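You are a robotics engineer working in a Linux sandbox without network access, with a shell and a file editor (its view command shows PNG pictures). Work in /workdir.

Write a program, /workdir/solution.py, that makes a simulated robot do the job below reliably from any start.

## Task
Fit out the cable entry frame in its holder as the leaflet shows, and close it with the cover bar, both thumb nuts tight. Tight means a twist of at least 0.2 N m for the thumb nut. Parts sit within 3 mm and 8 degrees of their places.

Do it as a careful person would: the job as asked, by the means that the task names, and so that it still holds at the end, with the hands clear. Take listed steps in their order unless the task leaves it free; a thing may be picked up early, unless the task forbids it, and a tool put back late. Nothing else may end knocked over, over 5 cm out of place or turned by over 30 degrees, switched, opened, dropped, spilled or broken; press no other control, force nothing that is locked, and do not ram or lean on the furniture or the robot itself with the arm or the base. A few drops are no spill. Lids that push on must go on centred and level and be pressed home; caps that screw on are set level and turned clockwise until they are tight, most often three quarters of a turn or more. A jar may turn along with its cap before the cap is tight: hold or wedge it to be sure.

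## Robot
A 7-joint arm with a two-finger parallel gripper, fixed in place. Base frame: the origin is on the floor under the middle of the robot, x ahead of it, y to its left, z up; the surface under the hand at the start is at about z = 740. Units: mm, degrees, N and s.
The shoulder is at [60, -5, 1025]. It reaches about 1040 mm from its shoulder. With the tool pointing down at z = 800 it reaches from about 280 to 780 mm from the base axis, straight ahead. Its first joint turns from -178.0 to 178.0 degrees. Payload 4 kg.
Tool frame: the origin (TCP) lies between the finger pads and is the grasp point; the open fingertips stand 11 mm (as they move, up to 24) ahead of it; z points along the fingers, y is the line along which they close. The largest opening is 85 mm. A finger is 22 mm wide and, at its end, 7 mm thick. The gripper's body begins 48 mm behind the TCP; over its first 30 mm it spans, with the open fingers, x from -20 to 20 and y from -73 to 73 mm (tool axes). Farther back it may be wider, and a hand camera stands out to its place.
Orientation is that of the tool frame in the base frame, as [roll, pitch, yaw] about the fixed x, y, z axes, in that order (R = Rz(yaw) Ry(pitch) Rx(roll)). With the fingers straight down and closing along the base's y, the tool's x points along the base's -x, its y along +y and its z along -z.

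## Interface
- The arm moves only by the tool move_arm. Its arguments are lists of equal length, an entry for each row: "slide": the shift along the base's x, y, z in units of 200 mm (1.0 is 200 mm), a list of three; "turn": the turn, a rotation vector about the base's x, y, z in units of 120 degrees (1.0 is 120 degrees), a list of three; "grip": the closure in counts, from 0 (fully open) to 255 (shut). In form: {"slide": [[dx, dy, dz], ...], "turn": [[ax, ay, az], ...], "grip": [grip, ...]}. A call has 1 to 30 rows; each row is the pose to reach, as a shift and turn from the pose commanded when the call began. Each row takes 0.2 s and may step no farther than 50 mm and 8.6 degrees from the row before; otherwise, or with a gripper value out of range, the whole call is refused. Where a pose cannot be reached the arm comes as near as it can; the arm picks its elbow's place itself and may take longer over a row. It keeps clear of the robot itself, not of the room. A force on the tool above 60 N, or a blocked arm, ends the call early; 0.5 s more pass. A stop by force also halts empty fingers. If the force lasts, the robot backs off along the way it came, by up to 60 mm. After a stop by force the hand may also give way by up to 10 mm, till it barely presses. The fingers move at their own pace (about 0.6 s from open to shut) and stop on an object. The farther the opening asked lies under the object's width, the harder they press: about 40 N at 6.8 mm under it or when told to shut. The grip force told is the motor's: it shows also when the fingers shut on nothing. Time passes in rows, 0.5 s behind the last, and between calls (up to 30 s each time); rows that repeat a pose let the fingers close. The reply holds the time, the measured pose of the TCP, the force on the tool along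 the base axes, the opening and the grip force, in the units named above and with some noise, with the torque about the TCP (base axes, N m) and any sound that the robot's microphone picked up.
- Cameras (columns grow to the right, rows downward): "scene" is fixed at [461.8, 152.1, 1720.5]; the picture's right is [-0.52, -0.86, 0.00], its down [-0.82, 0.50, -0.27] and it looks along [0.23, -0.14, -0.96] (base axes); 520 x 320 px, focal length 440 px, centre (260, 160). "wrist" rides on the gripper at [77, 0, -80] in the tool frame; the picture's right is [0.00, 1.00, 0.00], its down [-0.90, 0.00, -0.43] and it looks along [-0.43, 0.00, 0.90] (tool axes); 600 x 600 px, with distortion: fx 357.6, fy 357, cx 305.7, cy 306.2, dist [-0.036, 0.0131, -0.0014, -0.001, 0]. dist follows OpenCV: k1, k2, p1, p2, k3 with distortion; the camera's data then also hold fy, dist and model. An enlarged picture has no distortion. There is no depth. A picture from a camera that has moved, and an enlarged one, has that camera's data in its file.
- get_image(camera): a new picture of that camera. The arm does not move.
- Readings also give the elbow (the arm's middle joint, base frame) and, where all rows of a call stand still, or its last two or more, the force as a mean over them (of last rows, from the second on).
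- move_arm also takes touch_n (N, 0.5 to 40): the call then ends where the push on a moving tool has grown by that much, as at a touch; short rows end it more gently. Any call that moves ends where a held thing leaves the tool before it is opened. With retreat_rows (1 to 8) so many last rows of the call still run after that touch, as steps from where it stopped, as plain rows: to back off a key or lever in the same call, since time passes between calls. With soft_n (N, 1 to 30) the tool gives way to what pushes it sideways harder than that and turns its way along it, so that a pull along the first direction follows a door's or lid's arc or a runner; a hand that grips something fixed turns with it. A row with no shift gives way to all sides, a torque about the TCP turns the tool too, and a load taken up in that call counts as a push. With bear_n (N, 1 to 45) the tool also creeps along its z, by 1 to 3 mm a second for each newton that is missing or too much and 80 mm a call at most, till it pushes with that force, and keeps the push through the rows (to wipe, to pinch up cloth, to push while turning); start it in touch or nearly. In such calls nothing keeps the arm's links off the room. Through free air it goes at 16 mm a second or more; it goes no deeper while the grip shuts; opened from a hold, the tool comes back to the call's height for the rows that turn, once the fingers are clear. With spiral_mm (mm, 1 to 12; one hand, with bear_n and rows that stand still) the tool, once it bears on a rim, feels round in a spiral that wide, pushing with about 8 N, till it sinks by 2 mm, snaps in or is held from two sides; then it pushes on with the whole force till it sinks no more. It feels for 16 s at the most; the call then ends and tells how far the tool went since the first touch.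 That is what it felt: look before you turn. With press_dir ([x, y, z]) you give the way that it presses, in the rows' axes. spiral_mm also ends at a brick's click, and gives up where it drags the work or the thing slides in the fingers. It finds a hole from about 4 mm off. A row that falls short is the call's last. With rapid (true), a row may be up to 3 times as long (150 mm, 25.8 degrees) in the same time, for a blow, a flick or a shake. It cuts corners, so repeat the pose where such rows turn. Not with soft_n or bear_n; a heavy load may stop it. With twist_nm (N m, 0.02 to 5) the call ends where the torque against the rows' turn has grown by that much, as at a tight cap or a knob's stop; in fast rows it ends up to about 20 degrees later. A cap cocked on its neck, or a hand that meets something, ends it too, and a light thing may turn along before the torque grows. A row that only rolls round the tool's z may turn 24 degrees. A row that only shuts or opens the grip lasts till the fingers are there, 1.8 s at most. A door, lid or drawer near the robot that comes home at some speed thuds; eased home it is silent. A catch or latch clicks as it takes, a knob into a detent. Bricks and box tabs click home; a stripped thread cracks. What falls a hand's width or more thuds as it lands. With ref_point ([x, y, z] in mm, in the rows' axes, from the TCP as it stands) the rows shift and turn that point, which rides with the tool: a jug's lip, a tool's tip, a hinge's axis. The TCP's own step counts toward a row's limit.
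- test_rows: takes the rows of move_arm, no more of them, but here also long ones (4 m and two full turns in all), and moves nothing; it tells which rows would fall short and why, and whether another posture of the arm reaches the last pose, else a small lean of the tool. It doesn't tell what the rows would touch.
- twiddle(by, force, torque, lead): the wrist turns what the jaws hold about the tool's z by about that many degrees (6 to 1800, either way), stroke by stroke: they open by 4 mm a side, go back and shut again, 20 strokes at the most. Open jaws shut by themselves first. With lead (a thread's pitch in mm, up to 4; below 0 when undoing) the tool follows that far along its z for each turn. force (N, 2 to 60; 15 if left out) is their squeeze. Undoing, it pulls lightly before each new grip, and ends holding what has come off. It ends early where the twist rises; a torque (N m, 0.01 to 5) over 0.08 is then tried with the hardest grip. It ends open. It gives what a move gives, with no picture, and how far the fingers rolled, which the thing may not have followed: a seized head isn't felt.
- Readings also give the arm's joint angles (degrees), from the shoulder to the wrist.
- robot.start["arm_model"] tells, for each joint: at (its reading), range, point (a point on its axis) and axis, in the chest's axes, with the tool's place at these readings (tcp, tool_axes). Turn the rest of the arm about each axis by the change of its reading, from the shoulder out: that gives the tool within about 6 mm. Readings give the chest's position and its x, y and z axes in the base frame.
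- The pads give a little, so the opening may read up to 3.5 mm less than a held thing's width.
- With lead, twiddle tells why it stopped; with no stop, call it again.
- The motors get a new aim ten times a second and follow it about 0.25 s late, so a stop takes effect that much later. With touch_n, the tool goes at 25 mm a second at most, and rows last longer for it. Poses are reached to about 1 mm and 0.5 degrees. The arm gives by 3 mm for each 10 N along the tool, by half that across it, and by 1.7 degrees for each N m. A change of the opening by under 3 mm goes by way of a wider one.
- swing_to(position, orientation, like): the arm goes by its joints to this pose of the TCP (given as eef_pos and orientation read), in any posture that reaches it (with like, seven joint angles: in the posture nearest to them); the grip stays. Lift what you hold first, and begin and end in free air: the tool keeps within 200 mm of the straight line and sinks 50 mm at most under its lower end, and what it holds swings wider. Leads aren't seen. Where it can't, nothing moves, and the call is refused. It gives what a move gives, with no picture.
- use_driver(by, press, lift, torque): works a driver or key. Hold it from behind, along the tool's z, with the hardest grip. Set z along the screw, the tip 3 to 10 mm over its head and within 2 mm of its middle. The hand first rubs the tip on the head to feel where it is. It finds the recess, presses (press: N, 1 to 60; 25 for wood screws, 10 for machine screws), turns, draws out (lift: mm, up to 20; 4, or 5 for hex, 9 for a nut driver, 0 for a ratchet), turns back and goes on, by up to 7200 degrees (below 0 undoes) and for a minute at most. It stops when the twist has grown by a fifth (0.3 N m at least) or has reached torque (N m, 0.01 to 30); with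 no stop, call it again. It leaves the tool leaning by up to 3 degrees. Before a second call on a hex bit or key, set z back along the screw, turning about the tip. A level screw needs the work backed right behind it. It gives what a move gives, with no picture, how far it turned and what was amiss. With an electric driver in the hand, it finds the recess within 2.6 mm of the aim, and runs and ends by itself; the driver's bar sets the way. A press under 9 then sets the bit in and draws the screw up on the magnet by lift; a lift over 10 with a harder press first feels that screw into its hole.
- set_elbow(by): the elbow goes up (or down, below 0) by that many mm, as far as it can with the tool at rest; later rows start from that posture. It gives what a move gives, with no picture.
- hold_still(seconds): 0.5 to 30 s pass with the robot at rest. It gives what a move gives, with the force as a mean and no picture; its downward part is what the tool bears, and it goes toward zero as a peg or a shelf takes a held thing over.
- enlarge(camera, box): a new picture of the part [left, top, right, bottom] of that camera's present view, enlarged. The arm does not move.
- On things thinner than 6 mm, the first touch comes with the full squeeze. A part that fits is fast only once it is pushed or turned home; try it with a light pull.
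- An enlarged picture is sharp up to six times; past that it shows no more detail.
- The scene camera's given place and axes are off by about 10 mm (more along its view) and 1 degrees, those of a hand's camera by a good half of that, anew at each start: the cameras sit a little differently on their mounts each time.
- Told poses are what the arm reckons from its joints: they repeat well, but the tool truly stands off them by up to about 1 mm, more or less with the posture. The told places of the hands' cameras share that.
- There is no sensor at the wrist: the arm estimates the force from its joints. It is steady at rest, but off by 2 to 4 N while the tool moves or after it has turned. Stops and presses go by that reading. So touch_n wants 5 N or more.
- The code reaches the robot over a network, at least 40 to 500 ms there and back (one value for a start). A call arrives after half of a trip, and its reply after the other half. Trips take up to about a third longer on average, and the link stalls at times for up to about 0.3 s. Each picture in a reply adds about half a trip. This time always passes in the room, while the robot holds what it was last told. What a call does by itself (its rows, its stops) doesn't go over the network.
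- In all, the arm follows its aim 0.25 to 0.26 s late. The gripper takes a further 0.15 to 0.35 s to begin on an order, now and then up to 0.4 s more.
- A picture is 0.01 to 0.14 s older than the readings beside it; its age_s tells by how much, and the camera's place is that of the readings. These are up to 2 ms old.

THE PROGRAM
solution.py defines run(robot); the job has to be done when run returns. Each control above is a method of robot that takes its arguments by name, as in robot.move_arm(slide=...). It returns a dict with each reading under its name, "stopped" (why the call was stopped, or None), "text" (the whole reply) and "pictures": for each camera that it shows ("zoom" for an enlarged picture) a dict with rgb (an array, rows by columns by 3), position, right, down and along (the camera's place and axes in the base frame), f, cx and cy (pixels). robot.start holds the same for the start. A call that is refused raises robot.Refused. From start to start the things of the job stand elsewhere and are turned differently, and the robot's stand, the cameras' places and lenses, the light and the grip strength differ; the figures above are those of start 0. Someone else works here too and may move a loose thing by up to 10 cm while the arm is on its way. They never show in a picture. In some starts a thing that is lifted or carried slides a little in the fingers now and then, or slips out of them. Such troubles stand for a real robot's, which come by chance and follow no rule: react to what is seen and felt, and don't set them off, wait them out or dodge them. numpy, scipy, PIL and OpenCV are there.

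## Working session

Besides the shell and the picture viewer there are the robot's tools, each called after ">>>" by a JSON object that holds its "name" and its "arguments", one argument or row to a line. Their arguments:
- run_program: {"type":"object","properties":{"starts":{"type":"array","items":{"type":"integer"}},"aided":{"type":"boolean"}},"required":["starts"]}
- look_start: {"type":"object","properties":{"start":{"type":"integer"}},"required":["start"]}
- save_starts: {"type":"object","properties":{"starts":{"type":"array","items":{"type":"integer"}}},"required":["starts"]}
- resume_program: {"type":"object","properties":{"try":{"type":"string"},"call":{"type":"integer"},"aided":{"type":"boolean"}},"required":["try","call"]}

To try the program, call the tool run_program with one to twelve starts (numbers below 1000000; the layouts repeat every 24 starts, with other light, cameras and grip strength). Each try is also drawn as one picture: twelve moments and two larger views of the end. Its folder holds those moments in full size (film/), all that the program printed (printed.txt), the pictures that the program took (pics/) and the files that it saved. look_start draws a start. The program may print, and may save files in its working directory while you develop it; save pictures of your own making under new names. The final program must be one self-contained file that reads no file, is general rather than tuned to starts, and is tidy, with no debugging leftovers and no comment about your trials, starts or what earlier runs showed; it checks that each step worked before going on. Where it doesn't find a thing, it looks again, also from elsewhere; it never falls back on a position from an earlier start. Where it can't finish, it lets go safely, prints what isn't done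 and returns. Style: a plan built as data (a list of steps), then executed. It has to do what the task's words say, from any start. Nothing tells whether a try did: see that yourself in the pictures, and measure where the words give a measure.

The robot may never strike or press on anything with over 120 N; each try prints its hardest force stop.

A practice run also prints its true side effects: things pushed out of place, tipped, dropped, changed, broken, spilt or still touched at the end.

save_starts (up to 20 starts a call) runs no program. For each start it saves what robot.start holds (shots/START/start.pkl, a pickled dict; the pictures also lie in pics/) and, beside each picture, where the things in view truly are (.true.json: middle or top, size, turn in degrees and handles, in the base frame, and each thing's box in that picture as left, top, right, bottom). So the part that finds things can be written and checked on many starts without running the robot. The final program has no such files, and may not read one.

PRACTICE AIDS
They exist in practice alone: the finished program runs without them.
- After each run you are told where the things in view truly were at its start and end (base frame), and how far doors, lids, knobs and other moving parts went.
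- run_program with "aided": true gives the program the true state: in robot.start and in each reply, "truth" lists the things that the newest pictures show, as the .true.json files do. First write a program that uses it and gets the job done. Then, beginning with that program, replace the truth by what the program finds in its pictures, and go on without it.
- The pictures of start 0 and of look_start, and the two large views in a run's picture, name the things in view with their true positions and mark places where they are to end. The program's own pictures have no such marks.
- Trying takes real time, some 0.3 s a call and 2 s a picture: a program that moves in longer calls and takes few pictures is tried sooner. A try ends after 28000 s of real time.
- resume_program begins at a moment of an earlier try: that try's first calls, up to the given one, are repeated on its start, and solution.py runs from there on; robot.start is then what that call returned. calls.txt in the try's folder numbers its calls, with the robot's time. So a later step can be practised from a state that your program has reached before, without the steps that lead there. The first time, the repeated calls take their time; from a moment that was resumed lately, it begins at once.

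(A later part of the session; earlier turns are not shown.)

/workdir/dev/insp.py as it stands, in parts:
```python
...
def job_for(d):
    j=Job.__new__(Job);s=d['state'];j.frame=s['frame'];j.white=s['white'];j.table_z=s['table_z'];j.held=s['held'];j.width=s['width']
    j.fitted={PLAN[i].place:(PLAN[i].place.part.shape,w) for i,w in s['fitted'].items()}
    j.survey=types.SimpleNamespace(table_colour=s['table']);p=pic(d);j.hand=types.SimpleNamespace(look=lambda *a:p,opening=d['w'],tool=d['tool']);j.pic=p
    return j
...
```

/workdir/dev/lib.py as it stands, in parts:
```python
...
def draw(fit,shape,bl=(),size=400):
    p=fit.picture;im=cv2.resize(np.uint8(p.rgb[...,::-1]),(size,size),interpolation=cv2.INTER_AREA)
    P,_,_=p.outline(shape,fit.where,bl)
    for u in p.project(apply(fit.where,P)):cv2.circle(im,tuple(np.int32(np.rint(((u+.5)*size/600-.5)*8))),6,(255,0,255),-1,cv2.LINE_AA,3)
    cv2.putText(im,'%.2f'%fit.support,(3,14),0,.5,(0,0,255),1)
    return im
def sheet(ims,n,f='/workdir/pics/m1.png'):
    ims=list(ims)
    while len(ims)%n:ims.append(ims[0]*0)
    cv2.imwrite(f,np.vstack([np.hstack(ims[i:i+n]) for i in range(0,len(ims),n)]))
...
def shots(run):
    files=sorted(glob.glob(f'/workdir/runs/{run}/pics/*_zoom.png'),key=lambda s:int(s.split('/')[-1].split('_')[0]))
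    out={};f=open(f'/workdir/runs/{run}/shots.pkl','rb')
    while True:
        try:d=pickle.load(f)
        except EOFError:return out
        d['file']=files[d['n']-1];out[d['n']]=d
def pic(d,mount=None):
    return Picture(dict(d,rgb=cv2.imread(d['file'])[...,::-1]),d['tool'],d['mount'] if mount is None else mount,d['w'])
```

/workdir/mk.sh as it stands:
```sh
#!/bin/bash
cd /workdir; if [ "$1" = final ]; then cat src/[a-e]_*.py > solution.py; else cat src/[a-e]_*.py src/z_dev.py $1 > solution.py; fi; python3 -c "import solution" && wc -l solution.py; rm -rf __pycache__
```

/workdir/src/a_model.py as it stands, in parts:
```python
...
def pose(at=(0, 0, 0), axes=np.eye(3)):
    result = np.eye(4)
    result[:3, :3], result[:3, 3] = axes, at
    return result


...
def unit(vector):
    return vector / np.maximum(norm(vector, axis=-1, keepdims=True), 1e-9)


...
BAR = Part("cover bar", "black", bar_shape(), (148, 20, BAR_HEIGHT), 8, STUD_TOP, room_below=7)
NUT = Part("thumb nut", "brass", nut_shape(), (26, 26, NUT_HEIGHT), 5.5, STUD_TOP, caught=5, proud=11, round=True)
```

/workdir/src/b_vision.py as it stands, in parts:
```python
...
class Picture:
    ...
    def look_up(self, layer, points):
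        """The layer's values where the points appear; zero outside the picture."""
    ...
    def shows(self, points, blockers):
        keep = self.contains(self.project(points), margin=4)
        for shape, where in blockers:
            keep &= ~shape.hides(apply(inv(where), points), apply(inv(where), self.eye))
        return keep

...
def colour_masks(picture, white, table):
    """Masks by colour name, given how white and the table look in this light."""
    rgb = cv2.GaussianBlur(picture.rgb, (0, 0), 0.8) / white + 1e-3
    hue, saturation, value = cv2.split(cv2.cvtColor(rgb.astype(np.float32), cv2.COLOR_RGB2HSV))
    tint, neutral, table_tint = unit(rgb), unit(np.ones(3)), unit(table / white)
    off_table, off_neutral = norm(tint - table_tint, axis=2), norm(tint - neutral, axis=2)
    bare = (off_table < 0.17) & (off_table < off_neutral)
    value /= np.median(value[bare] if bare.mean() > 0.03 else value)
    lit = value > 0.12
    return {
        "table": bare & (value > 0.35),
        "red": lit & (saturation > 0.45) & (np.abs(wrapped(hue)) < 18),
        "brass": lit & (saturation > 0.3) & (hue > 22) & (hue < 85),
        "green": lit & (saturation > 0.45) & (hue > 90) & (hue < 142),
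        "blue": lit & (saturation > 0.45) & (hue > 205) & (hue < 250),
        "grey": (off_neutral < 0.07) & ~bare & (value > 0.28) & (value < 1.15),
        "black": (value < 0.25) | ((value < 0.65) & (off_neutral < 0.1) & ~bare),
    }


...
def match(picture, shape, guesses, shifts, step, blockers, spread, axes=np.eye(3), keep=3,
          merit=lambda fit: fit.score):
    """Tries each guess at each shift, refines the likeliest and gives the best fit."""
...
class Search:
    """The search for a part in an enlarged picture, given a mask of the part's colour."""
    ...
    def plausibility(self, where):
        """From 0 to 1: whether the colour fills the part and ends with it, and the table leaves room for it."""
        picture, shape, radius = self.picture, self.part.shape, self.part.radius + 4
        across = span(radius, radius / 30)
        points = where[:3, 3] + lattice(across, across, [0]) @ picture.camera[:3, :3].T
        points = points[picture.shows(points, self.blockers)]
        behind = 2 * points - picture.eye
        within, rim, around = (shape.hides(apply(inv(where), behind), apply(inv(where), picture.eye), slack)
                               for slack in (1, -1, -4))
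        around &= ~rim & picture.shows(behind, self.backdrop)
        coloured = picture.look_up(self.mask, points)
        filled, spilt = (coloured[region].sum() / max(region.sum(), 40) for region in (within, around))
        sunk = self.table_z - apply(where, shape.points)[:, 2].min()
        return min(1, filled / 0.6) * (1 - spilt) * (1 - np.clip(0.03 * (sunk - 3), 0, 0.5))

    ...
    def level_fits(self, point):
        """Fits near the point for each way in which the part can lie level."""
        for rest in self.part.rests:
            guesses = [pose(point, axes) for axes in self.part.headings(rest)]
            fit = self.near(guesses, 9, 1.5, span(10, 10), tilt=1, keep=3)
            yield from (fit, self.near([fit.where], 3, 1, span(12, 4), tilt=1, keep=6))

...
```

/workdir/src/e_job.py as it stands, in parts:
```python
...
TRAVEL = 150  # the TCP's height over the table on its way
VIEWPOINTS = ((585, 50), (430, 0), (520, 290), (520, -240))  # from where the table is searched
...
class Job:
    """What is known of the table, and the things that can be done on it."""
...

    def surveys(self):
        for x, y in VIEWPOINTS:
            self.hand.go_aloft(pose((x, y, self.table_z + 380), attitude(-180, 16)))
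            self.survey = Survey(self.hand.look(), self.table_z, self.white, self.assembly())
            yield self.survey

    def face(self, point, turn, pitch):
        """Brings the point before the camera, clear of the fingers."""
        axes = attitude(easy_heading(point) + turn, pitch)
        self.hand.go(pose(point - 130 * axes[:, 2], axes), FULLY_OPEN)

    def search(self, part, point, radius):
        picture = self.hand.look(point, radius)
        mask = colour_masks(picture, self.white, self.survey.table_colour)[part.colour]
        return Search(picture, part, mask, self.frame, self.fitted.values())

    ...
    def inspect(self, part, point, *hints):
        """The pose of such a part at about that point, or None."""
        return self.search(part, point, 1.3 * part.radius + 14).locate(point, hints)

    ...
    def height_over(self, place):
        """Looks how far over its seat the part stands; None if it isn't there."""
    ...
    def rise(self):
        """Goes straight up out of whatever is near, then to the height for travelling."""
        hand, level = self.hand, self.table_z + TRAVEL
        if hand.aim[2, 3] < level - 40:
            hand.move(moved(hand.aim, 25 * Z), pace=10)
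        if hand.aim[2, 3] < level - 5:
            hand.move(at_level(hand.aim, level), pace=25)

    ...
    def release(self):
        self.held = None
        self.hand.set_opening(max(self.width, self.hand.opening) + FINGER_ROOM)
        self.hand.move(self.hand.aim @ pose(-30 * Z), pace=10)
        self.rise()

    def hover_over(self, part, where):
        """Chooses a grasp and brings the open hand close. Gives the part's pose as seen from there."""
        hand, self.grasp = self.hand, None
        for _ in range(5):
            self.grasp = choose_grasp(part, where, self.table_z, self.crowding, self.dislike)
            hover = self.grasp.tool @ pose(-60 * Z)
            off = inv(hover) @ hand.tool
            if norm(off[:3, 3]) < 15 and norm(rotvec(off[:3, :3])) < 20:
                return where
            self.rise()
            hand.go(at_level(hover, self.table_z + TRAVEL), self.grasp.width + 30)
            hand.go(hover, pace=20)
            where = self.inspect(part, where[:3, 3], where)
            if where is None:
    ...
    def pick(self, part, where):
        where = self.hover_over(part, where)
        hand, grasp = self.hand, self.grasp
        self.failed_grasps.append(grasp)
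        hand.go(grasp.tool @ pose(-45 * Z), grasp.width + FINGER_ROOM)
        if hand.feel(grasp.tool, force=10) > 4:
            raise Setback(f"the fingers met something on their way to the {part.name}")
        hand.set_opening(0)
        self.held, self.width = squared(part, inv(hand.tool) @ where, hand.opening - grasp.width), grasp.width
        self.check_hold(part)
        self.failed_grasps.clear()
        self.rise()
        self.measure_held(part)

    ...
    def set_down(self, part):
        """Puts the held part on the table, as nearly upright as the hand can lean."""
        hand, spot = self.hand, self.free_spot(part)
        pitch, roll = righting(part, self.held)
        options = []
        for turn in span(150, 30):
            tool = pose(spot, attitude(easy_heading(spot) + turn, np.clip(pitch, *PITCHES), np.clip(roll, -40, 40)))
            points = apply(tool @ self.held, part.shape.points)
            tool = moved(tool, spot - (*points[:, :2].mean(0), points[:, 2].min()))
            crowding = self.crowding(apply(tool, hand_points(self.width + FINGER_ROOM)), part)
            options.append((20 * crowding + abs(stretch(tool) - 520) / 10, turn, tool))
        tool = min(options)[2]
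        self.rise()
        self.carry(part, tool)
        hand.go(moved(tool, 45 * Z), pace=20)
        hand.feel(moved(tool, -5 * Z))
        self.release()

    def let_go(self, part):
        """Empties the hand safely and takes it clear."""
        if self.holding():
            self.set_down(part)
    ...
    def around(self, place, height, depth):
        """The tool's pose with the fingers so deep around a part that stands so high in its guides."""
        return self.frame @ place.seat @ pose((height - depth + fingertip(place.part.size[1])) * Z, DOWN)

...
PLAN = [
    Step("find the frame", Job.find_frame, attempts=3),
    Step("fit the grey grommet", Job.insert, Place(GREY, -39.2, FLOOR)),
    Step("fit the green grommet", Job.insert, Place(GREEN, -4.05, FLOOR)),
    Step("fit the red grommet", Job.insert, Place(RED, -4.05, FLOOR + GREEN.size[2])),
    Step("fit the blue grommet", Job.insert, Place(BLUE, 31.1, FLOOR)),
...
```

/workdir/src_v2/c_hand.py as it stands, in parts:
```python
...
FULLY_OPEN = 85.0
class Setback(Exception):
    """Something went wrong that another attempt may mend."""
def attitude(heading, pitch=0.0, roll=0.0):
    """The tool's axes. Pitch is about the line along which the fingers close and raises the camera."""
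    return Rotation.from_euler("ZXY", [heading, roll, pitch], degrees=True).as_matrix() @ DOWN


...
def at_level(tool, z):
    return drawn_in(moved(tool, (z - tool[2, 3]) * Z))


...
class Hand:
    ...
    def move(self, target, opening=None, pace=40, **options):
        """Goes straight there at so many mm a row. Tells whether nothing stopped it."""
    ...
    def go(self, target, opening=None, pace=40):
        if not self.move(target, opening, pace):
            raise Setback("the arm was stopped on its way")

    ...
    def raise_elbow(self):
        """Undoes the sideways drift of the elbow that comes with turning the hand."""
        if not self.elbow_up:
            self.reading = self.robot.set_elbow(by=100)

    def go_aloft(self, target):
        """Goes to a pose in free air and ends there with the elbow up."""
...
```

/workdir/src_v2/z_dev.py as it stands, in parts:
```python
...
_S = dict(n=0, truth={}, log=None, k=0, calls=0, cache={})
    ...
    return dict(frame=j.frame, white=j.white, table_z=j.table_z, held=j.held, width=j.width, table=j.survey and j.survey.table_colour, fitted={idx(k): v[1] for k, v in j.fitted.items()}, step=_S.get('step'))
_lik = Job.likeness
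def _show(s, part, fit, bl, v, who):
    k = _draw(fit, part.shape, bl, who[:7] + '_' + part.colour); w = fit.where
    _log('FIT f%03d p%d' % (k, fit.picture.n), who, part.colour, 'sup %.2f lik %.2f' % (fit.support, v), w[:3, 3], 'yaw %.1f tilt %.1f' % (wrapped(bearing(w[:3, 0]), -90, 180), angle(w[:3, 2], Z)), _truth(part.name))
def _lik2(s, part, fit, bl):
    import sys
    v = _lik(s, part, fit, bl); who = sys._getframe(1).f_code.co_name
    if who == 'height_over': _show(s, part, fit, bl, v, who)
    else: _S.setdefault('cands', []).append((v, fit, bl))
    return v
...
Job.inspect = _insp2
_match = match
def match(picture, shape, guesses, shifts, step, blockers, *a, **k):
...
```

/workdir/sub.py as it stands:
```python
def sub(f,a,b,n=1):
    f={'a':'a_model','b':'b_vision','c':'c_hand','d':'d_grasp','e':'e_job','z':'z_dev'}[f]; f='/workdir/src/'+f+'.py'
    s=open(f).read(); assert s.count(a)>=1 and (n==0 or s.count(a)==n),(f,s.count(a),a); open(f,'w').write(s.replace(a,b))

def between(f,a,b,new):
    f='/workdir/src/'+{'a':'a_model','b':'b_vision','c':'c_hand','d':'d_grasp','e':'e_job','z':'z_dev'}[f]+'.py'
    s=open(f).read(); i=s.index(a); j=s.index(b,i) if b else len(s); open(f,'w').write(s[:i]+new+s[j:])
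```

View /workdir/pics/m1.png

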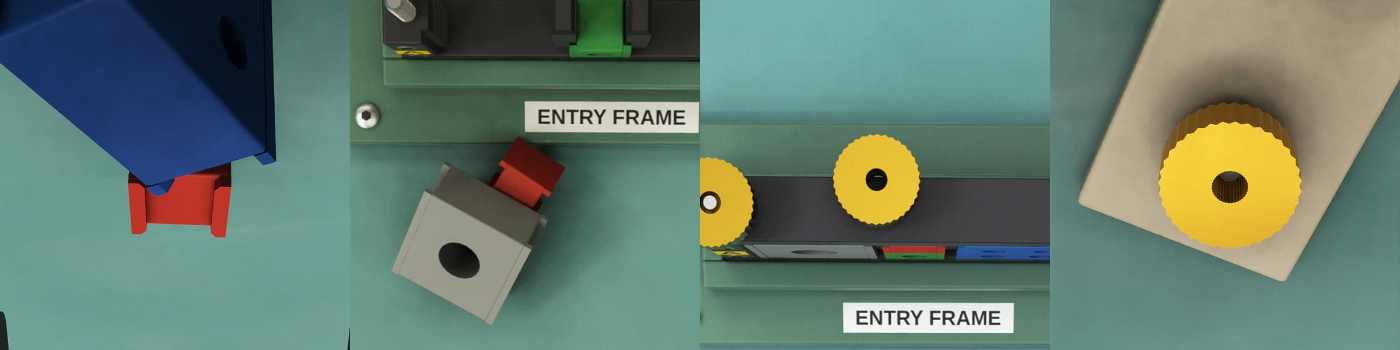

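```bash
cd /workdir && python3 - <<'EOF'
from sub import *
sub('b','''        coloured = picture.look_up(self.mask, points)
        filled, spilt = (coloured[region].sum() / max(region.sum(), 40) for region in (within, around))
''','''        coloured, tints = picture.look_up(self.mask, points), unit(picture.look_up(picture.smooth, points))
        alike = coloured & (norm(tints - unit(tints[within & coloured].sum(0)), axis=1) < 0.2)
        filled, spilt = coloured[within].sum() / max(within.sum(), 40), alike[around].sum() / max(around.sum(), 40)
''')
EOF
cat > dev/seat.py <<'EOF'
__name__='x'
exec(open('/workdir/dev/insp.py').read())
import collections
A=collections.defaultdict(list);_l=Search.likeness;L=[]
Search.likeness=lambda s,f:(L.append((_l(s,f),f.support)),L[-1][0])[1]
for run in sys.argv[1:]:
    S=shots(run)
    for l in open(f'/workdir/runs/{run}/log.txt'):
        m=re.match(r'FIT f\d+ p(\d+) (height_over) (\w+) sup \S+ lik (\S+)',l)
        if not m: continue
        d=S[int(m[1])];j=job_for(d);pl=PLAN[d['state']['step']].place;j.face=lambda*a:None;L.clear()
        h=j.height_over(pl);seat=(j.frame@pl.seat)[:3,3]
        T=[np.array(x['centre'])-seat for x in d['truth'].get(pl.part.name,[])];T=[t for t in T if norm(t[:2])<4 and abs(t[2])<40]
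        A[m[3],bool(T)].append(round(L[0][0],2))
        if (h is None)!=(not T) or (T and abs(h-T[0][2])>1.5): print(run,m[1],m[3],L[0],h,T)
for k in sorted(A):print(k,*sorted(A[k]))
EOF
export OMP_NUM_THREADS=1 OPENBLAS_NUM_THREADS=1
python3 dev/insp.py 019_start16:62:63:91 & python3 dev/seat.py $(cd runs; ls -d 019* 022*); wait
```

```text
019_start16 62 brass  old 1.00 new 1.00 5s [ 0. -3. -3.] tilt 0 0
019_start16 63 brass h old 1.00 new 0.83 7s [0. 2. 4.] tilt 0 0
019_start16 91 brass  old 0.98 new 0.79 5s [-2.  1.  9.] tilt 0 0
3 looked at
019_start13 89 brass (np.float64(1.0), np.float64(1.0)) 1.6535059732362924 [array([ 0.13,  0.09, -0.1 ])]
022_start17 19 green (np.float64(0.4656555951240585), np.float64(0.48188759843992984)) None [array([ 0.55, -3.28, 36.55])]
022_start17 20 green (np.float64(0.6022835580353029), np.float64(0.6382193311877672)) None [array([ 0.55, -3.28, 36.55])]
022_start17 24 green (np.float64(0.4643329289926793), np.float64(0.4816435864331958)) None [array([ 0.55, -3.28, 36.55])]
022_start17 25 green (np.float64(0.6142209753802862), np.float64(0.6458960481016911)) None [array([ 0.55, -3.28, 36.55])]
022_start19 29 green (np.float64(0.9766996892115466), np.float64(0.9766996892115466)) 0.8723843838729408 [array([ 0.9 ,  0.09, -0.68])]
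022_start19 125 brass (np.float64(0.9889085557508095), np.float64(0.9889085557508095)) 7.04181649523855 [array([-0.16,  0.29,  5.52])]
022_start21 61 brass (np.float64(0.9973679299528323), np.float64(0.9973679299528323)) 7.586371436193872 [array([0.22, 0.16, 6.01])]
022_start22 13 grey (np.float64(0.8237328566699073), np.float64(0.8288492098169253)) 1.8231292360866291 []
('black', False) 0.18 0.18 0.31 0.35
('black', True) 0.91 0.92 0.93 0.93 0.94 0.94 0.95 0.96
('blue', False) 0.0 0.0 0.0 0.06 0.24 0.24 0.26 0.27 0.28
('blue', True) 0.92 0.96 0.97 0.97 0.98 0.99 0.99 0.99 0.99 1.0
('brass', False) 0.0 0.0 0.0 0.0 0.0 0.0 0.0 0.05
('brass', True) 0.98 0.98 0.98 0.98 0.99 0.99 0.99 0.99 0.99 0.99 0.99 0.99 0.99 0.99 0.99 0.99 0.99 0.99 0.99 0.99 0.99 0.99 0.99 0.99 0.99 0.99 0.99 0.99 0.99 0.99 0.99 0.99 0.99 0.99 0.99 0.99 1.0 1.0 1.0 1.0 1.0 1.0 1.0 1.0 1.0 1.0 1.0 1.0 1.0 1.0 1.0 1.0 1.0 1.0 1.0 1.0 1.0 1.0 1.0 1.0 1.0 1.0 1.0 1.0 1.0 1.0 1.0 1.0
('green', False) 0.0 0.0 0.0
('green', True) 0.46 0.47 0.6 0.61 0.87 0.89 0.97 0.98 0.98 0.98 0.99 0.99 0.99 0.99
('grey', False) 0.14 0.18 0.2 0.22 0.82 0.84
('grey', True) 0.84 0.91 0.92 0.95 0.95 0.96 0.97 0.98 0.98
('red', False) 0.0 0.0 0.0 0.0 0.0 0.0 0.0 0.0 0.0 0.0 0.0 0.0 0.0 0.0 0.0 0.0 0.0 0.0
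('red', True) 0.92 0.94 0.96 0.97 0.97 0.99 0.99 1.0 1.0
```

```bash
cd /workdir && cat > /tmp/v.py <<'EOF'
__name__='x'
exec(open('/workdir/dev/insp.py').read())
ims=[]
for run,n in (('019_start16',63),('019_start16',91)):
    d=shots(run)[n];j=job_for(d);s=j.search(NUT,0,0)
    for f in s.level_fits(d['args'][0]):
        if f.support>.8:print(f.where[:3,3],round(f.support,2),round(f.score,3),round(s.plausibility(f.where),3));ims.append(draw(f,NUT.shape,s.blockers,300))
    ims.append(cv2.resize(np.uint8(s.mask)*255,(300,300))[...,None].repeat(3,2))
sheet(ims,3)
EOF
python3 /tmp/v.py | cut -c1-400
```

```text
[ 706.13 -169.12  755.05] 1.0 0.885 1.0
[ 706.13 -169.14  755.  ] 1.0 0.884 1.0
[706.88 -66.3  756.19] 0.98 0.901 1.0
[708.53 -69.27 744.62] 0.97 0.896 1.0
```

View /workdir/pics/m1.png

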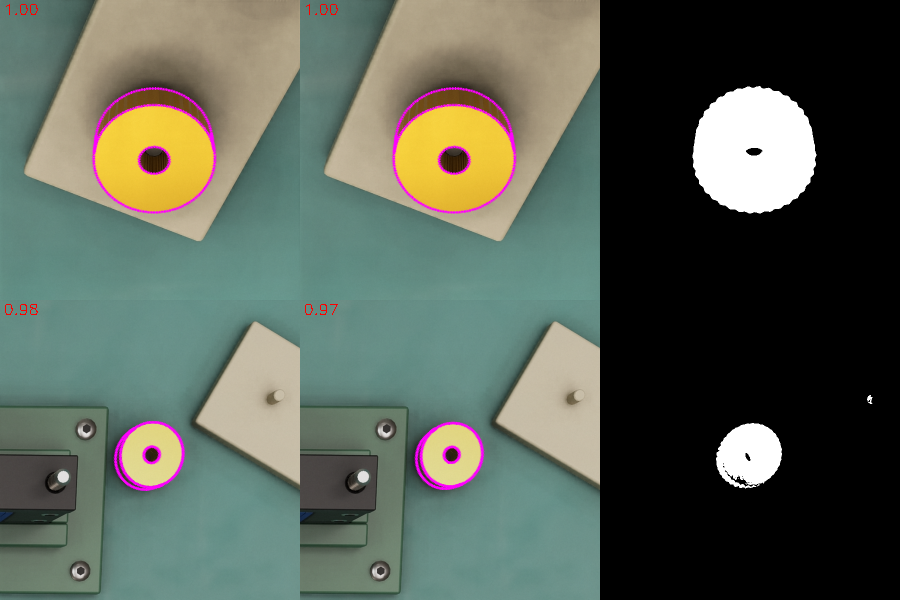

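```bash
cd /workdir && python3 - <<'EOF'
from sub import *
between('b','        coloured, tints =','        sunk =','''        coloured = picture.look_up(self.mask, points)
        filled, spilt = (coloured[region].sum() / max(region.sum(), 40) for region in (within, around))
''')
EOF
cat > dev/brass.py <<'EOF'
__name__='x'
exec(open('/workdir/dev/insp.py').read())
for run in sys.argv[1:]:
    S=shots(run);B=[];W=[]
    for n,d in S.items():
        T=[t for t in d['truth'].get('thumb nut',[]) if t['tilt']==0]
        if d['args'] or d['state']['frame'] is None or not T: continue
        p=pic(d);hsv=cv2.cvtColor((cv2.GaussianBlur(p.rgb,(0,0),.8)/d['state']['white']).astype(np.float32),cv2.COLOR_RGB2HSV)
        for t in T:
            q=t['centre']+np.array([(8,0,7),(-8,0,7),(0,8,7),(0,-8,7)])
            if p.shows(q*1.,[p.gripper]).all():B.append(np.median(p.look_up(hsv,q),0))
        if len(T)==2 and all(t['centre'][2]==755 for t in T):W.append(p.look_up(hsv,np.mean([t['centre'] for t in T],0)[None]-7*Z)[0])
    B=[b for b in B if b[0]<100]
    print(run,'brass min sat',min(B,key=lambda b:b[1]),'wood',np.max(W,0) if W else '')
EOF
python3 dev/brass.py $(cd runs; ls -d 019* 022*)
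```

```text
019_start13 brass min sat [47.93  0.76  1.01] wood [40.92  0.14  0.9 ]
019_start14 brass min sat [45.52  0.78  1.1 ] wood [45.9   0.12  1.08]
019_start15 brass min sat [53.33  0.63  1.04] wood [40.51  0.15  0.98]
019_start16 brass min sat [57.02  0.35  1.13] wood [42.26  0.11  1.12]
022_start17 brass min sat [48.21  0.75  0.86] wood [47.41  0.11  0.88]
022_start18 brass min sat [43.71  0.8   0.82] wood [47.56  0.1   1.  ]
022_start19 brass min sat [55.51  0.45  1.07] wood [42.2   0.14  1.04]
022_start20 brass min sat [55.24  0.64  1.07] wood [44.71  0.11  1.01]
022_start21 brass min sat [49.88  0.68  1.15] wood [42.56  0.08  1.08]
022_start22 brass min sat [39.31  0.84  0.64] wood [43.3   0.15  0.96]
```

```bash
cd /workdir && python3 - <<'EOF'
from sub import *
sub('b','(saturation > 0.3) & (hue > 22)','(saturation > 0.25) & (hue > 22)')
sub('e','''    def surveys(self):
        for x, y in VIEWPOINTS:
            self.hand.go_aloft(pose((x, y, self.table_z + 380), attitude(-180, 16)))
''','''    def go_over(self, x, y):
        self.hand.go_aloft(pose((x, y, self.table_z + 380), attitude(-180, 16)))

    def surveys(self):
        for viewpoint in VIEWPOINTS:
            self.go_over(*viewpoint)
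''')
sub('e','''        self.hand.go(pose(point - 130 * axes[:, 2], axes), FULLY_OPEN)
''','''        self.hand.raise_elbow()
        self.hand.go(pose(point - 130 * axes[:, 2], axes), FULLY_OPEN)
''')
between('e','''            self.rise()
            hand.go(at_level(hover''','''        hand.go(grasp.tool @ pose(-45''','''            self.rise()
            if not hand.move(at_level(hover, self.table_z + TRAVEL), self.grasp.width + 30):
                break
            hand.raise_elbow()
            where = self.inspect(part, where[:3, 3], where) if hand.move(hover, pace=20) else None
            if where is None:
                break
        self.failed_grasps.append(self.grasp)
        raise Setback(f"the {part.name} is not where it was seen, or the hand can't get there")

    def pick(self, part, where):
        where = self.hover_over(part, where)
        hand, grasp = self.hand, self.grasp
        self.failed_grasps.append(grasp)
''')
sub('e','''            self.release()
        self.rise()

    def line_up''','''            self.release()
        self.rise()
        self.go_over(*VIEWPOINTS[0])

    def line_up''')
between('z','_lik = Job.likeness','def _show','')
between('z','def _lik2','_match = match','''_lik = Search.likeness
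def _lik2(s, fit):
    import sys
    v = _lik(s, fit); who = sys._getframe(1).f_code.co_name
    if who == 'height_over': _show(s, s.part, fit, s.blockers, v, who)
    _S['last'] = (fit, v)
    return v
Search.likeness = _lik2
_loc = Search.locate
def _loc2(s, *a):
    t = _tm.process_time(); r = _loc(s, *a); t = _tm.process_time() - t
    _show(s, s.part, _S['last'][0], s.blockers, _S['last'][1], 'inspect' + ('' if r is not None else '-NONE') + ('-wide%d' % t if t > 9 else ''))
    return r
Search.locate = _loc2
''')
EOF
grep -n "set_e" runs/022_start*/log.txt | cut -c1-220 | head -8; ./mk.sh dev/drops.py
```

```text
1472 solution.py
```

```bash
cd /workdir && grep -h -B1 " set_ \| swin " runs/022_start*/log.txt | sed 's/ F \[.*j3/ j3/' | cut -c1-170 | head -24; grep -h " set_ \| swin " runs/022_start*/log.txt | wc -l
```

```text
  #1 move  t 6.0 [584.4, 50.0, 1119.8] [-180.    15.9    0. ] j3/7 42 6
  #2 set_  t 7.5 [584.5, 50.0, 1120.0] [-179.9   15.9    0. ] j3/7 23 0 out of reach, approached as far as the arm can: row 1
  #3 swin  t 9.3 [584.8, 50.1, 1120.0] [-179.9   15.8    0.1] j3/7 2 -5
--
  #72 move  t 160.8 [584.7, 50.2, 1118.5] [-180.    16.     0.1] j3/7 22 0
  #73 set_  t 161.8 [584.7, 50.3, 1118.4] [-180.    16.     0.1] j3/7 22 0 out of reach, approached as far as the arm can: row 1
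  #74 swin  t 163.5 [584.9, 49.9, 1119.0] [-180.    15.9    0.1] j3/7 2 -6
--
  #213 move  t 605.9 [585.3, 49.7, 1118.3] [-179.8   15.9    0.1] j3/7 -32 -16
  #214 set_  t 607.5 [585.1, 49.8, 1118.5] [-179.8   16.     0.1] j3/7 -14 -10 out of reach, approached as far as the arm can: row 1
--
  #419 move  t 1245.0 [690.0, -15.5, 847.8] [-89.9  -0.    0.2] j3/7 -20 81
  #420 set_  t 1246.2 [689.9, -15.6, 847.6] [-90.   -0.    0.1] j3/7 -11 86 out of reach, approached as far as the arm can: row 1
--
  #1 move  t 6.0 [585.0, 50.3, 1120.1] [-179.8   15.8   -0.1] j3/7 132 -19
  #2 set_  t 7.5 [584.9, 50.1, 1120.2] [-179.8   15.9   -0.1] j3/7 149 -12 out of reach, approached as far as the arm can: row 1
  #3 swin  t 15.2 [585.1, 50.2, 1119.9] [-180.1   16.    -0. ] j3/7 3 -5
--
  #99 move  t 225.9 [584.8, 49.8, 1119.7] [-179.9   16.1    0. ] j3/7 20 0
  #100 set_  t 226.8 [584.9, 49.8, 1119.6] [-179.8   16.1    0. ] j3/7 20 0 out of reach, approached as far as the arm can: row 1
  #101 swin  t 228.6 [585.0, 50.2, 1119.8] [-179.9   15.9    0. ] j3/7 3 -5
--
  #359 move  t 1103.3 [689.8, -16.4, 846.0] [-90.1   0.    0.1] j3/7 -20 81
  #360 set_  t 1104.6 [689.4, -15.7, 846.1] [-90.1   0.    0.1] j3/7 -10 86 out of reach, approached as far as the arm can: row 1
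26
```

>>> {"name": "run_program", "arguments": {
  "starts": [23,46,48,49,50,51],
  "aided": true
}}

```text
start 23: the program ran to its end; ended at 1101 s after 352 calls; force stops 0; side effects: none; picture: runs/023_start23/film.png
truly, at the start (base frame, mm): large grey grommet middle [543.0, 108.0, 761.0], turned -120.0 degrees; large blue grommet middle [515.0, -23.0, 761.0], turned -105.0 degrees; small green grommet middle [575.0, 320.0, 750.0], turned -125.0 degrees; small red grommet middle [519.0, -197.0, 750.0], turned -108.0 degrees; cover bar middle [790.0, 276.0, 761.0], turned -83.0 degrees; thumb nut middle [720.0, -117.0, 755.0], turned -80.0 degrees; thumb nut middle [731.0, -172.0, 755.0], turned -80.0 degrees; nut board middle [725.0, -144.0, 748.0], turned -80.0 degrees; entry frame middle [690.0, 50.0, 790.0], turned -90.0 degrees
truly, at the end (base frame, mm): large grey grommet middle [690.0, 89.0, 785.0], turned -90.0 degrees; large blue grommet middle [690.0, 19.0, 785.0], turned 90.0 degrees; small green grommet middle [690.0, 54.0, 774.0], turned -90.0 degrees; small red grommet middle [690.0, 53.0, 795.0], turned -90.0 degrees; cover bar middle [690.0, 50.0, 811.0], turned -90.0 degrees; thumb nut middle [690.0, 116.0, 824.0], turned -112.0 degrees; thumb nut middle [690.0, -16.0, 824.0], turned -85.0 degrees; entry frame middle [690.0, 50.0, 790.0], turned -90.0 degrees; nut board middle [725.0, -144.0, 748.0], turned -80.0 degrees; leaflet middle [963.0, 16.0, 873.0], turned -98.0 degrees; bar rest middle [790.0, 276.0, 748.0], turned -82.0 degrees
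fit the grey grommet: the large grey grommet is not in the fingers
fit the red grommet: the small red grommet is not in the fingers
fit the blue grommet: the large blue grommet is not in the fingers
fit the blue grommet: the large blue grommet is not in the fingers
fit the cover bar: the cover bar is not in the fingers
put on the second thumb nut: the thumb nut is not in the fingers
The frame is fitted out and closed, and both thumb nuts are tight.

start 46: the program ran to its end; ended at 1044 s after 311 calls; force stops 0; side effects: none; picture: runs/023_start46/film.png
truly, at the start (base frame, mm): large grey grommet middle [567.0, 117.0, 761.0], turned -116.0 degrees; large blue grommet middle [652.0, -129.0, 761.0], turned -62.0 degrees; small green grommet middle [704.0, 230.0, 750.0], turned -115.0 degrees; small red grommet middle [589.0, -96.0, 750.0], turned -100.0 degrees; cover bar middle [809.0, 247.0, 761.0], turned -117.0 degrees; thumb nut middle [758.0, -105.0, 755.0], turned -110.0 degrees; thumb nut middle [739.0, -158.0, 755.0], turned -110.0 degrees; entry frame middle [690.0, 50.0, 790.0], turned -90.0 degrees
truly, at the end (base frame, mm): large grey grommet middle [690.0, 89.0, 785.0], turned -90.0 degrees; large blue grommet middle [690.0, 19.0, 785.0], turned -90.0 degrees; small green grommet middle [690.0, 54.0, 774.0], turned -90.0 degrees; small red grommet middle [690.0, 54.0, 795.0], turned -90.0 degrees; cover bar middle [690.0, 49.0, 811.0], turned 90.0 degrees; thumb nut middle [690.0, 116.0, 824.0], turned -146.0 degrees; thumb nut middle [690.0, -16.0, 824.0], turned -122.0 degrees; entry frame middle [690.0, 50.0, 790.0], turned -90.0 degrees; nut board middle [748.0, -131.0, 748.0], turned -110.0 degrees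; leaflet middle [928.0, -67.0, 873.0], turned -98.0 degrees; bar rest middle [809.0, 247.0, 748.0], turned -117.0 degrees
fit the green grommet: the small green grommet is not in the fingers
fit the red grommet: the small red grommet is not in the fingers
fit the cover bar: the cover bar needs another grasp
put on the first thumb nut: the thumb nut is not in the fingers
The frame is fitted out and closed, and both thumb nuts are tight.

start 48: the program ran to its end; ended at 1743 s after 494 calls; force stops 0; side effects: none; picture: runs/023_start48/film.png
truly, at the start (base frame, mm): large grey grommet middle [526.0, 192.0, 761.0], turned -128.0 degrees; large blue grommet middle [507.0, -55.0, 761.0], turned -56.0 degrees; small green grommet middle [671.0, 231.0, 750.0], turned -65.0 degrees; small red grommet middle [590.0, -186.0, 750.0], turned -72.0 degrees; cover bar middle [761.0, 258.0, 761.0], turned -61.0 degrees; thumb nut middle [754.0, -101.0, 755.0], turned -106.0 degrees; thumb nut middle [739.0, -155.0, 755.0], turned -106.0 degrees; entry frame middle [690.0, 50.0, 790.0], turned -90.0 degrees; nut board middle [746.0, -128.0, 748.0], turned -106.0 degrees; bar rest middle [761.0, 258.0, 748.0], turned -61.0 degrees
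truly, at the end (base frame, mm): large grey grommet middle [690.0, 89.0, 785.0], turned -90.0 degrees; large blue grommet middle [690.0, 19.0, 785.0], turned -90.0 degrees; small green grommet middle [690.0, 54.0, 774.0], turned 90.0 degrees; small red grommet middle [690.0, 54.0, 795.0], turned 90.0 degrees; cover bar middle [690.0, 50.0, 811.0], turned -90.0 degrees; thumb nut middle [690.0, -16.0, 824.0], turned 176.0 degrees; thumb nut middle [690.0, 116.0, 824.0], turned -134.0 degrees; entry frame middle [690.0, 50.0, 790.0], turned -90.0 degrees; nut board middle [747.0, -129.0, 748.0], turned -106.0 degrees; bar rest middle [761.0, 258.0, 748.0], turned -61.0 degrees; leaflet middle [965.0, 149.0, 873.0], turned -79.0 degrees
fit the grey grommet: the large grey grommet is not in the fingers
fit the green grommet: the small green grommet is not in the fingers
fit the green grommet: the small green grommet needs another grasp
fit the red grommet: the small red grommet is not in the fingers
fit the red grommet: the small red grommet is not where it was seen, or the hand can't get there
fit the red grommet: the small red grommet is not where it was seen, or the hand can't get there
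fit the red grommet: the small red grommet is not where it was seen, or the hand can't get there
fit the red grommet: the small red grommet is not where it was seen, or the hand can't get there
fit the red grommet: the small red grommet is not where it was seen, or the hand can't get there
fit the red grommet: the small red grommet is not where it was seen, or the hand can't get there
fit the red grommet: the small red grommet is not where it was seen, or the hand can't get there
fit the red grommet: the small red grommet needs another grasp
fit the blue grommet: the large blue grommet is not in the fingers
put on the first thumb nut: the thumb nut is not in the fingers
put on the second thumb nut: the thumb nut is not in the fingers
The frame is fitted out and closed, and both thumb nuts are tight.

start 49: the program ran to its end; ended at 862 s after 308 calls; force stops 0; side effects: none; picture: runs/023_start49/film.png
truly, at the start (base frame, mm): large grey grommet middle [542.0, 95.0, 761.0], turned -118.0 degrees; large blue grommet middle [554.0, -4.0, 761.0], turned -61.0 degrees; small green grommet middle [698.0, 198.0, 750.0], turned -85.0 degrees; small red grommet middle [592.0, -212.0, 750.0], turned -77.0 degrees; cover bar middle [835.0, 280.0, 761.0], turned -60.0 degrees; thumb nut middle [749.0, -135.0, 755.0], turned -97.0 degrees; thumb nut middle [742.0, -191.0, 755.0], turned -97.0 degrees
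truly, at the end (base frame, mm): large grey grommet middle [690.0, 88.0, 785.0], turned -90.0 degrees; large blue grommet middle [690.0, 19.0, 785.0], turned -91.0 degrees; small green grommet middle [690.0, 54.0, 774.0], turned -90.0 degrees; small red grommet middle [690.0, 54.0, 795.0], turned -91.0 degrees; cover bar middle [678.0, 141.0, 758.0], turned -169.0 degrees; thumb nut middle [749.0, -135.0, 755.0], turned -97.0 degrees; thumb nut middle [742.0, -191.0, 755.0], turned -97.0 degrees; entry frame middle [690.0, 49.0, 790.0], turned -90.0 degrees
fit the grey grommet: the large grey grommet is not in the fingers
fit the green grommet: the small green grommet is not in the fingers
fit the cover bar: the cover bar can't be made out in the fingers
fit the cover bar: the fingers met something on their way to the cover bar
fit the cover bar: the arm was stopped on its way
fit the cover bar: the cover bar is not where it was seen, or the hand can't get there
fit the cover bar: the fingers met something on their way to the cover bar
fit the cover bar: the fingers met something on their way to the cover bar
fit the cover bar: the cover bar is not where it was seen, or the hand can't get there
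fit the cover bar: the arm was stopped on its way
fit the cover bar: the fingers met something on their way to the cover bar
fit the cover bar: the cover bar is not where it was seen, or the hand can't get there
fit the cover bar: the fingers met something on their way to the cover bar
fit the cover bar: the fingers met something on their way to the cover bar
Not done: fit the cover bar; put on the first thumb nut; tighten the first thumb nut; put on the second thumb nut; tighten the second thumb nut

start 50: the program ran to its end; ended at 1464 s after 453 calls; force stops 0; side effects: none; picture: runs/023_start50/film.png
truly, at the start (base frame, mm): large grey grommet middle [527.0, 126.0, 761.0], turned -80.0 degrees; large blue grommet middle [641.0, -116.0, 761.0], turned -121.0 degrees; small green grommet middle [729.0, 188.0, 750.0], turned -123.0 degrees; small red grommet middle [507.0, -154.0, 750.0], turned -97.0 degrees; cover bar middle [726.0, 304.0, 761.0], turned -58.0 degrees; thumb nut middle [780.0, -149.0, 755.0], turned -120.0 degrees; thumb nut middle [752.0, -198.0, 755.0], turned -120.0 degrees; nut board middle [766.0, -174.0, 748.0], turned -120.0 degrees; entry frame middle [690.0, 50.0, 790.0], turned -90.0 degrees
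truly, at the end (base frame, mm): large grey grommet middle [690.0, 89.0, 785.0], turned -90.0 degrees; large blue grommet middle [690.0, 19.0, 785.0], turned 90.0 degrees; small green grommet middle [690.0, 54.0, 774.0], turned 90.0 degrees; small red grommet middle [690.0, 54.0, 795.0], turned -90.0 degrees; cover bar middle [690.0, 50.0, 811.0], turned -90.0 degrees; thumb nut middle [690.0, 116.0, 824.0], turned -177.0 degrees; thumb nut middle [690.0, -16.0, 824.0], turned 50.0 degrees; entry frame middle [690.0, 50.0, 790.0], turned -90.0 degrees; nut board middle [766.0, -174.0, 748.0], turned -120.0 degrees; leaflet middle [953.0, 57.0, 873.0], turned -87.0 degrees; bar rest middle [726.0, 304.0, 748.0], turned -58.0 degrees
fit the grey grommet: the large grey grommet is not in the fingers
fit the green grommet: the small green grommet is not in the fingers
fit the green grommet: the small green grommet needs another grasp
fit the red grommet: the small red grommet is not in the fingers
fit the blue grommet: the large blue grommet is not in the fingers
fit the blue grommet: the large blue grommet needs another grasp
fit the cover bar: the cover bar is not in the fingers
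put on the first thumb nut: the thumb nut is not in the fingers
put on the first thumb nut: the thumb nut needs another grasp
put on the second thumb nut: the thumb nut needs another grasp
put on the second thumb nut: the thumb nut is not in the fingers
The frame is fitted out and closed, and both thumb nuts are tight.

start 51: the program ran to its end; ended at 1090 s after 341 calls; force stops 0; side effects: none; picture: runs/023_start51/film.png
truly, at the start (base frame, mm): large grey grommet middle [595.0, 123.0, 761.0], turned -100.0 degrees; large blue grommet middle [555.0, -16.0, 761.0], turned -95.0 degrees; small green grommet middle [558.0, 302.0, 750.0], turned -103.0 degrees; small red grommet middle [616.0, -195.0, 750.0], turned -89.0 degrees; cover bar middle [782.0, 281.0, 761.0], turned -74.0 degrees; thumb nut middle [699.0, -152.0, 755.0], turned -66.0 degrees; thumb nut middle [722.0, -203.0, 755.0], turned -66.0 degrees
truly, at the end (base frame, mm): large grey grommet middle [690.0, 88.0, 785.0], turned -90.0 degrees; large blue grommet middle [690.0, 18.0, 785.0], turned -91.0 degrees; small green grommet middle [690.0, 53.0, 774.0], turned -90.0 degrees; small red grommet middle [690.0, 53.0, 795.0], turned -90.0 degrees; cover bar middle [689.0, 49.0, 811.0], turned -90.0 degrees; thumb nut middle [690.0, 116.0, 824.0], turned -92.0 degrees; thumb nut middle [690.0, -16.0, 824.0], turned -115.0 degrees; entry frame middle [690.0, 50.0, 790.0], turned -90.0 degrees; nut board middle [710.0, -178.0, 748.0], turned -65.0 degrees; leaflet middle [963.0, 62.0, 873.0], turned -89.0 degrees
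fit the grey grommet: the large grey grommet is not in the fingers
fit the grey grommet: the large grey grommet needs another grasp
fit the cover bar: the cover bar is not in the fingers
put on the first thumb nut: the thumb nut is not in the fingers
put on the second thumb nut: the thumb nut is not in the fingers
The frame is fitted out and closed, and both thumb nuts are tight.
```

```bash
cd /workdir; sed -n '/STEP fit the cover/,$p' runs/023_start49/log.txt | sed 's/ Tz [-0-9.]*//; s/ t [0-9.]* / /' | cut -c1-190 | head -62
```

```text
STEP fit the cover bar cpu 68
  #153 move  [584.7, 49.8, 1119.4] [-180.    15.8    0. ] F [-3.8 -0.7  1.1] w 85.1 j3/7 10 -3
FIT f040 p50 inspect-wide131 black sup 0.99 lik 0.80 [835.7 281.3 758.4] yaw -59.2 tilt 1.5 [([835.0, 280.0, 761.0], -60.0, 0)]
  #156 move  [811.8, 270.2, 890.0] [-59.1  -2.2  19.9] F [ 0.3 -0.7 -0.3] w 50.0 j3/7 -12 98
  #157 move  [811.9, 270.2, 831.9] [-59.1  -2.2  19.9] F [ 1.1 -0.2 -1.5] w 50.0 j3/7 -12 97
FIT f041 p51 inspect-wide139 black sup 0.98 lik 0.76 [835.6 280.4 760.9] yaw -60.3 tilt 1.2 [([835.0, 280.0, 761.0], -60.0, 0)]
  #159 move  [815.4, 276.7, 821.8] [-60.4  -6.6  18.9] F [ 1.   0.1 -0.6] w 30.0 j3/7 -8 92
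  #160 move 10 [829.9, 279.3, 779.8] [-60.4  -6.6  18.9] F [-0.7 -1.  -0.5] w 30.0 j3/7 -8 93
  #161 move  [829.9, 279.4, 779.9] [-60.4  -6.6  18.9] F [-0.5 -0.2 -0.7] w 22.6 j3/7 -8 93
  #162 move  [830.3, 279.6, 804.0] [-60.4  -6.6  18.9] F [-0.4 -0.4 -0.5] w 22.6 j3/7 -8 93
  #163 move  [819.4, 275.9, 889.8] [-60.4  -6.6  18.9] F [-1.  -0.6 -1.4] w 22.6 j3/7 -8 94
SETBACK the cover bar can't be made out in the fingers
  #165 move  [668.1, 174.2, 890.4] [-171.2   -6.6   19.5] F [-3.4  0.7  2.2] w 31.8 j3/7 15 -12 heard: thud
  #166 move  [668.1, 174.3, 890.3] [-171.2   -6.6   19.5] F [-3.6  1.   2.1] w 0.0 j3/7 15 -11
DROP [668.1, 174.3, 890.3]
SETBACK the cover bar is not in the fingers
  #167 move  [668.1, 174.3, 890.4] [-171.2   -6.6   19.5] F [-3.1  0.5  2.3] w 30.0 j3/7 15 -11
  #168 move  [669.9, 184.6, 917.8] [-171.2   -6.6   19.5] F [-1.9  0.2  1. ] w 30.0 j3/7 15 -11
  #169 move  [585.5, 49.9, 1120.3] [-179.9   15.7   -0.2] F [-4.5 -0.9  2.7] w 85.1 j3/7 12 -2
  #170 move  [585.6, 50.1, 1120.2] [-179.8   15.7   -0.2] F [-4.6 -1.   3.1] w 85.1 j3/7 12 -2
FIT f042 p54 inspect black sup 0.89 lik 0.86 [678.9 142.8 751.7] yaw -169.0 tilt 89.1 [([678.0, 141.0, 758.0], -169.0, 90)]
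  #173 move  [665.8, 173.3, 890.0] [-169.1    5.6   25. ] F [-3.  -0.2  1.2] w 40.7 j3/7 17 -17
  #174 move  [665.3, 172.6, 829.1] [-169.2    5.6   25. ] F [-2.7 -1.2  1.8] w 40.7 j3/7 17 -19
FIT f043 p55 inspect black sup 0.99 lik 0.98 [678.3 141.3 757.6] yaw -169.2 tilt 89.7 [([678.0, 141.0, 758.0], -169.0, 90)]
  #176 move  [665.0, 172.5, 854.2] [-169.2    5.6   25. ] F [-4.3 -1.4  0.2] w 40.7 j3/7 17 -18
  #177 move  [665.5, 173.2, 890.4] [-169.2    5.6   25. ] F [-3.5  0.1  0.9] w 40.7 j3/7 17 -17
  #178 move  [614.7, 129.1, 889.9] [-169.    58.2    0.3] F [-6.1 -0.   1.9] w 40.7 j3/7 23 -17
  #179 set_  [614.8, 129.4, 890.1] [-169.    58.2    0.3] F [-5.2 -0.4  1.3] w 40.7 j3/7 13 -9 out of reach, approached as far as the arm can: row 1
  #180 move  [614.4, 129.1, 804.4] [-168.9   58.2    0.3] F [-6.2 -0.2  2.2] w 40.7 j3/7 11 -10
FIT f044 p56 inspect black sup 0.94 lik 0.88 [682.  142.4 754. ] yaw -169.1 tilt 90.3 [([678.0, 141.0, 758.0], -169.0, 90)]
  #182 move  [630.6, 134.9, 795.6] [-169.    58.     3.3] F [-5.1 -0.7  1. ] w 20.7 j3/7 12 -8
  #183 move 10 [653.7, 138.1, 781.4] [-168.9   58.1    3.8] F [0.  1.1 1. ] w 20.7 j3/7 12 -8 stopped in row 12: the force on the tool changed by as much as was asked; t
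SETBACK the fingers met something on their way to the cover bar
  #184 move  [653.3, 138.3, 805.8] [-168.9   58.1    3.8] F [ 0.1 -0.5 -0.2] w 20.7 j3/7 13 -7
  #185 move  [652.9, 138.3, 889.5] [-168.9   58.2    3.8] F [-0.3  0.3  0.5] w 20.7 j3/7 14 -5
  #186 move  [584.5, 49.6, 1119.9] [-180.2   15.8    0.1] F [-0.2  1.2  1.4] w 84.7 j3/7 20 0
  #187 set_  [584.6, 49.7, 1119.7] [-180.2   15.8    0.1] F [0.6 1.5 1.1] w 84.7 j3/7 20 0 out of reach, approached as far as the arm can: row 1
  #188 swin  [585.5, 50.1, 1119.7] [-180.2   15.8    0.1] F [0.6 0.8 0.1] w 84.7 j3/7 3 -5
  #189 move  [584.6, 49.4, 1120.7] [-179.7   16.2   -0.2] F [ 0.9  1.1 -0.2] w 84.7 j3/7 3 -5
  #190 move  [584.7, 49.4, 1120.6] [-179.7   16.2   -0.2] F [ 1.4  1.8 -0.2] w 84.7 j3/7 3 -5
FIT f045 p58 inspect black sup 0.93 lik 0.89 [677.4 141.4 757. ] yaw -169.1 tilt 89.3 [([678.0, 141.0, 758.0], -169.0, 90)]
  #193 move  [683.9, 144.2, 889.7] [-169.1   -5.6    0.6] F [ 1.9  1.3 -0.3] w 41.1 j3/7 0 -2
  #194 move  [685.5, 144.7, 848.1] [-169.2   -5.     1.1] F [ 0.3  1.8 13.2] w 41.4 j3/7 0 -2
FIT f046 p59 inspect black sup 0.95 lik 0.81 [678.  141.6 757.5] yaw -169.0 tilt 89.4 [([678.0, 141.0, 758.0], -169.0, 90)]
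  #196 move  [690.3, 141.9, 849.9] [-169.    -5.3    2. ] F [-1.8 -1.1 35.6] w 21.5 j3/7 0 -2
SETBACK the arm was stopped on its way
  #197 move  [684.6, 143.1, 847.6] [-168.8   -6.9    0.5] F [2.5 1.4 2.6] w 20.7 j3/7 0 -2
  #198 move  [684.7, 143.3, 890.8] [-168.8   -6.9    0.5] F [ 1.4  1.8 -0.1] w 20.7 j3/7 0 -2
  #199 move  [584.5, 50.1, 1119.8] [-180.1   15.8   -0.2] F [0.9 0.9 0.7] w 85.1 j3/7 1 -6
  #200 move  [584.6, 50.3, 1119.8] [-180.2   16.     0.3] F [1.1 0.6 0.9] w 85.1 j3/7 1 -6
FIT f047 p61 inspect black sup 0.94 lik 0.88 [677.3 141.4 757.2] yaw -169.1 tilt 89.3 [([678.0, 141.0, 758.0], -169.0, 90)]
  #203 move  [676.7, 142.7, 890.5] [-168.9    0.6    0.6] F [1.8 1.2 0.8] w 40.3 j3/7 -1 -3
  #204 move  [679.6, 140.0, 852.8] [-169.2    1.6    1.5] F [-0.2 -0.3 16.5] w 41.4 j3/7 0 -3
SETBACK the cover bar is not where it was seen, or the hand can't get there
  #205 move  [676.8, 142.4, 877.7] [-168.9    0.7    0.6] F [1.2 1.3 0.9] w 40.3 j3/7 -1 -3
  #206 move  [584.8, 50.2, 1119.6] [-180.    15.8    0.1] F [0.6 0.8 1.2] w 85.1 j3/7 1 -6
  #207 move  [584.7, 50.1, 1119.8] [-180.    15.8    0.1] F [1.  0.6 0.5] w 85.1 j3/7 1 -6
FIT f048 p63 inspect black sup 0.94 lik 0.90 [677.4 141.2 757.5] yaw -169.1 tilt 89.2 [([678.0, 141.0, 758.0], -169.0, 90)]
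  #210 move  [613.2, 129.8, 889.7] [-169.4   57.9    0.5] F [-0.5 -0.8  0.5] w 41.1 j3/7 21 -15
  #211 set_  [613.3, 130.1, 890.2] [-169.4   57.9    0.5] F [-1.  -1.2  1.2] w 41.1 j3/7 13 -8 out of reach, approached as far as the arm can: row 1
  #212 move  [613.5, 129.8, 804.6] [-169.4   57.9    0.5] F [-1.2  0.3  0.8] w 41.1 j3/7 11 -10
FIT f049 p64 inspect black sup 0.94 lik 0.87 [682.1 142.2 754. ] yaw -169.1 tilt 89.7 [([678.0, 141.0, 758.0], -169.0, 90)]
```

```bash
cd /workdir && cat > /tmp/v.py <<'EOF'
__name__='x'
exec(open('/workdir/dev/insp.py').read())
ims=[];S=shots('023_start49')
for n in (51,52,55,56,59):
    d=S[n];ims.append(cv2.resize(cv2.imread(d['file']),(400,400)))
    if n==51:
        s=job_for(d).search(BAR,0,0);ims.append(cv2.resize(np.uint8(s.mask)*255,(400,400))[...,None].repeat(3,2))
    if n==52:print(d['truth']['cover bar'],d['state']['held'].round(2))
sheet(ims,3)
EOF
python3 /tmp/v.py | cut -c1-400
```

```text
[{'name': 'cover bar', 'centre': [826.0, 277.0, 871.0], 'size': [148.0, 20.0, 11.0], 'yaw': -60.0, 'tilt': 0, 'foot_top_z': [866.0, 877.0]}] [[ 0.99 -0.   -0.11  0.34]
 [ 0.04 -0.94  0.34  0.  ]
 [-0.1  -0.34 -0.93 19.84]
 [ 0.    0.    0.    1.  ]]
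```

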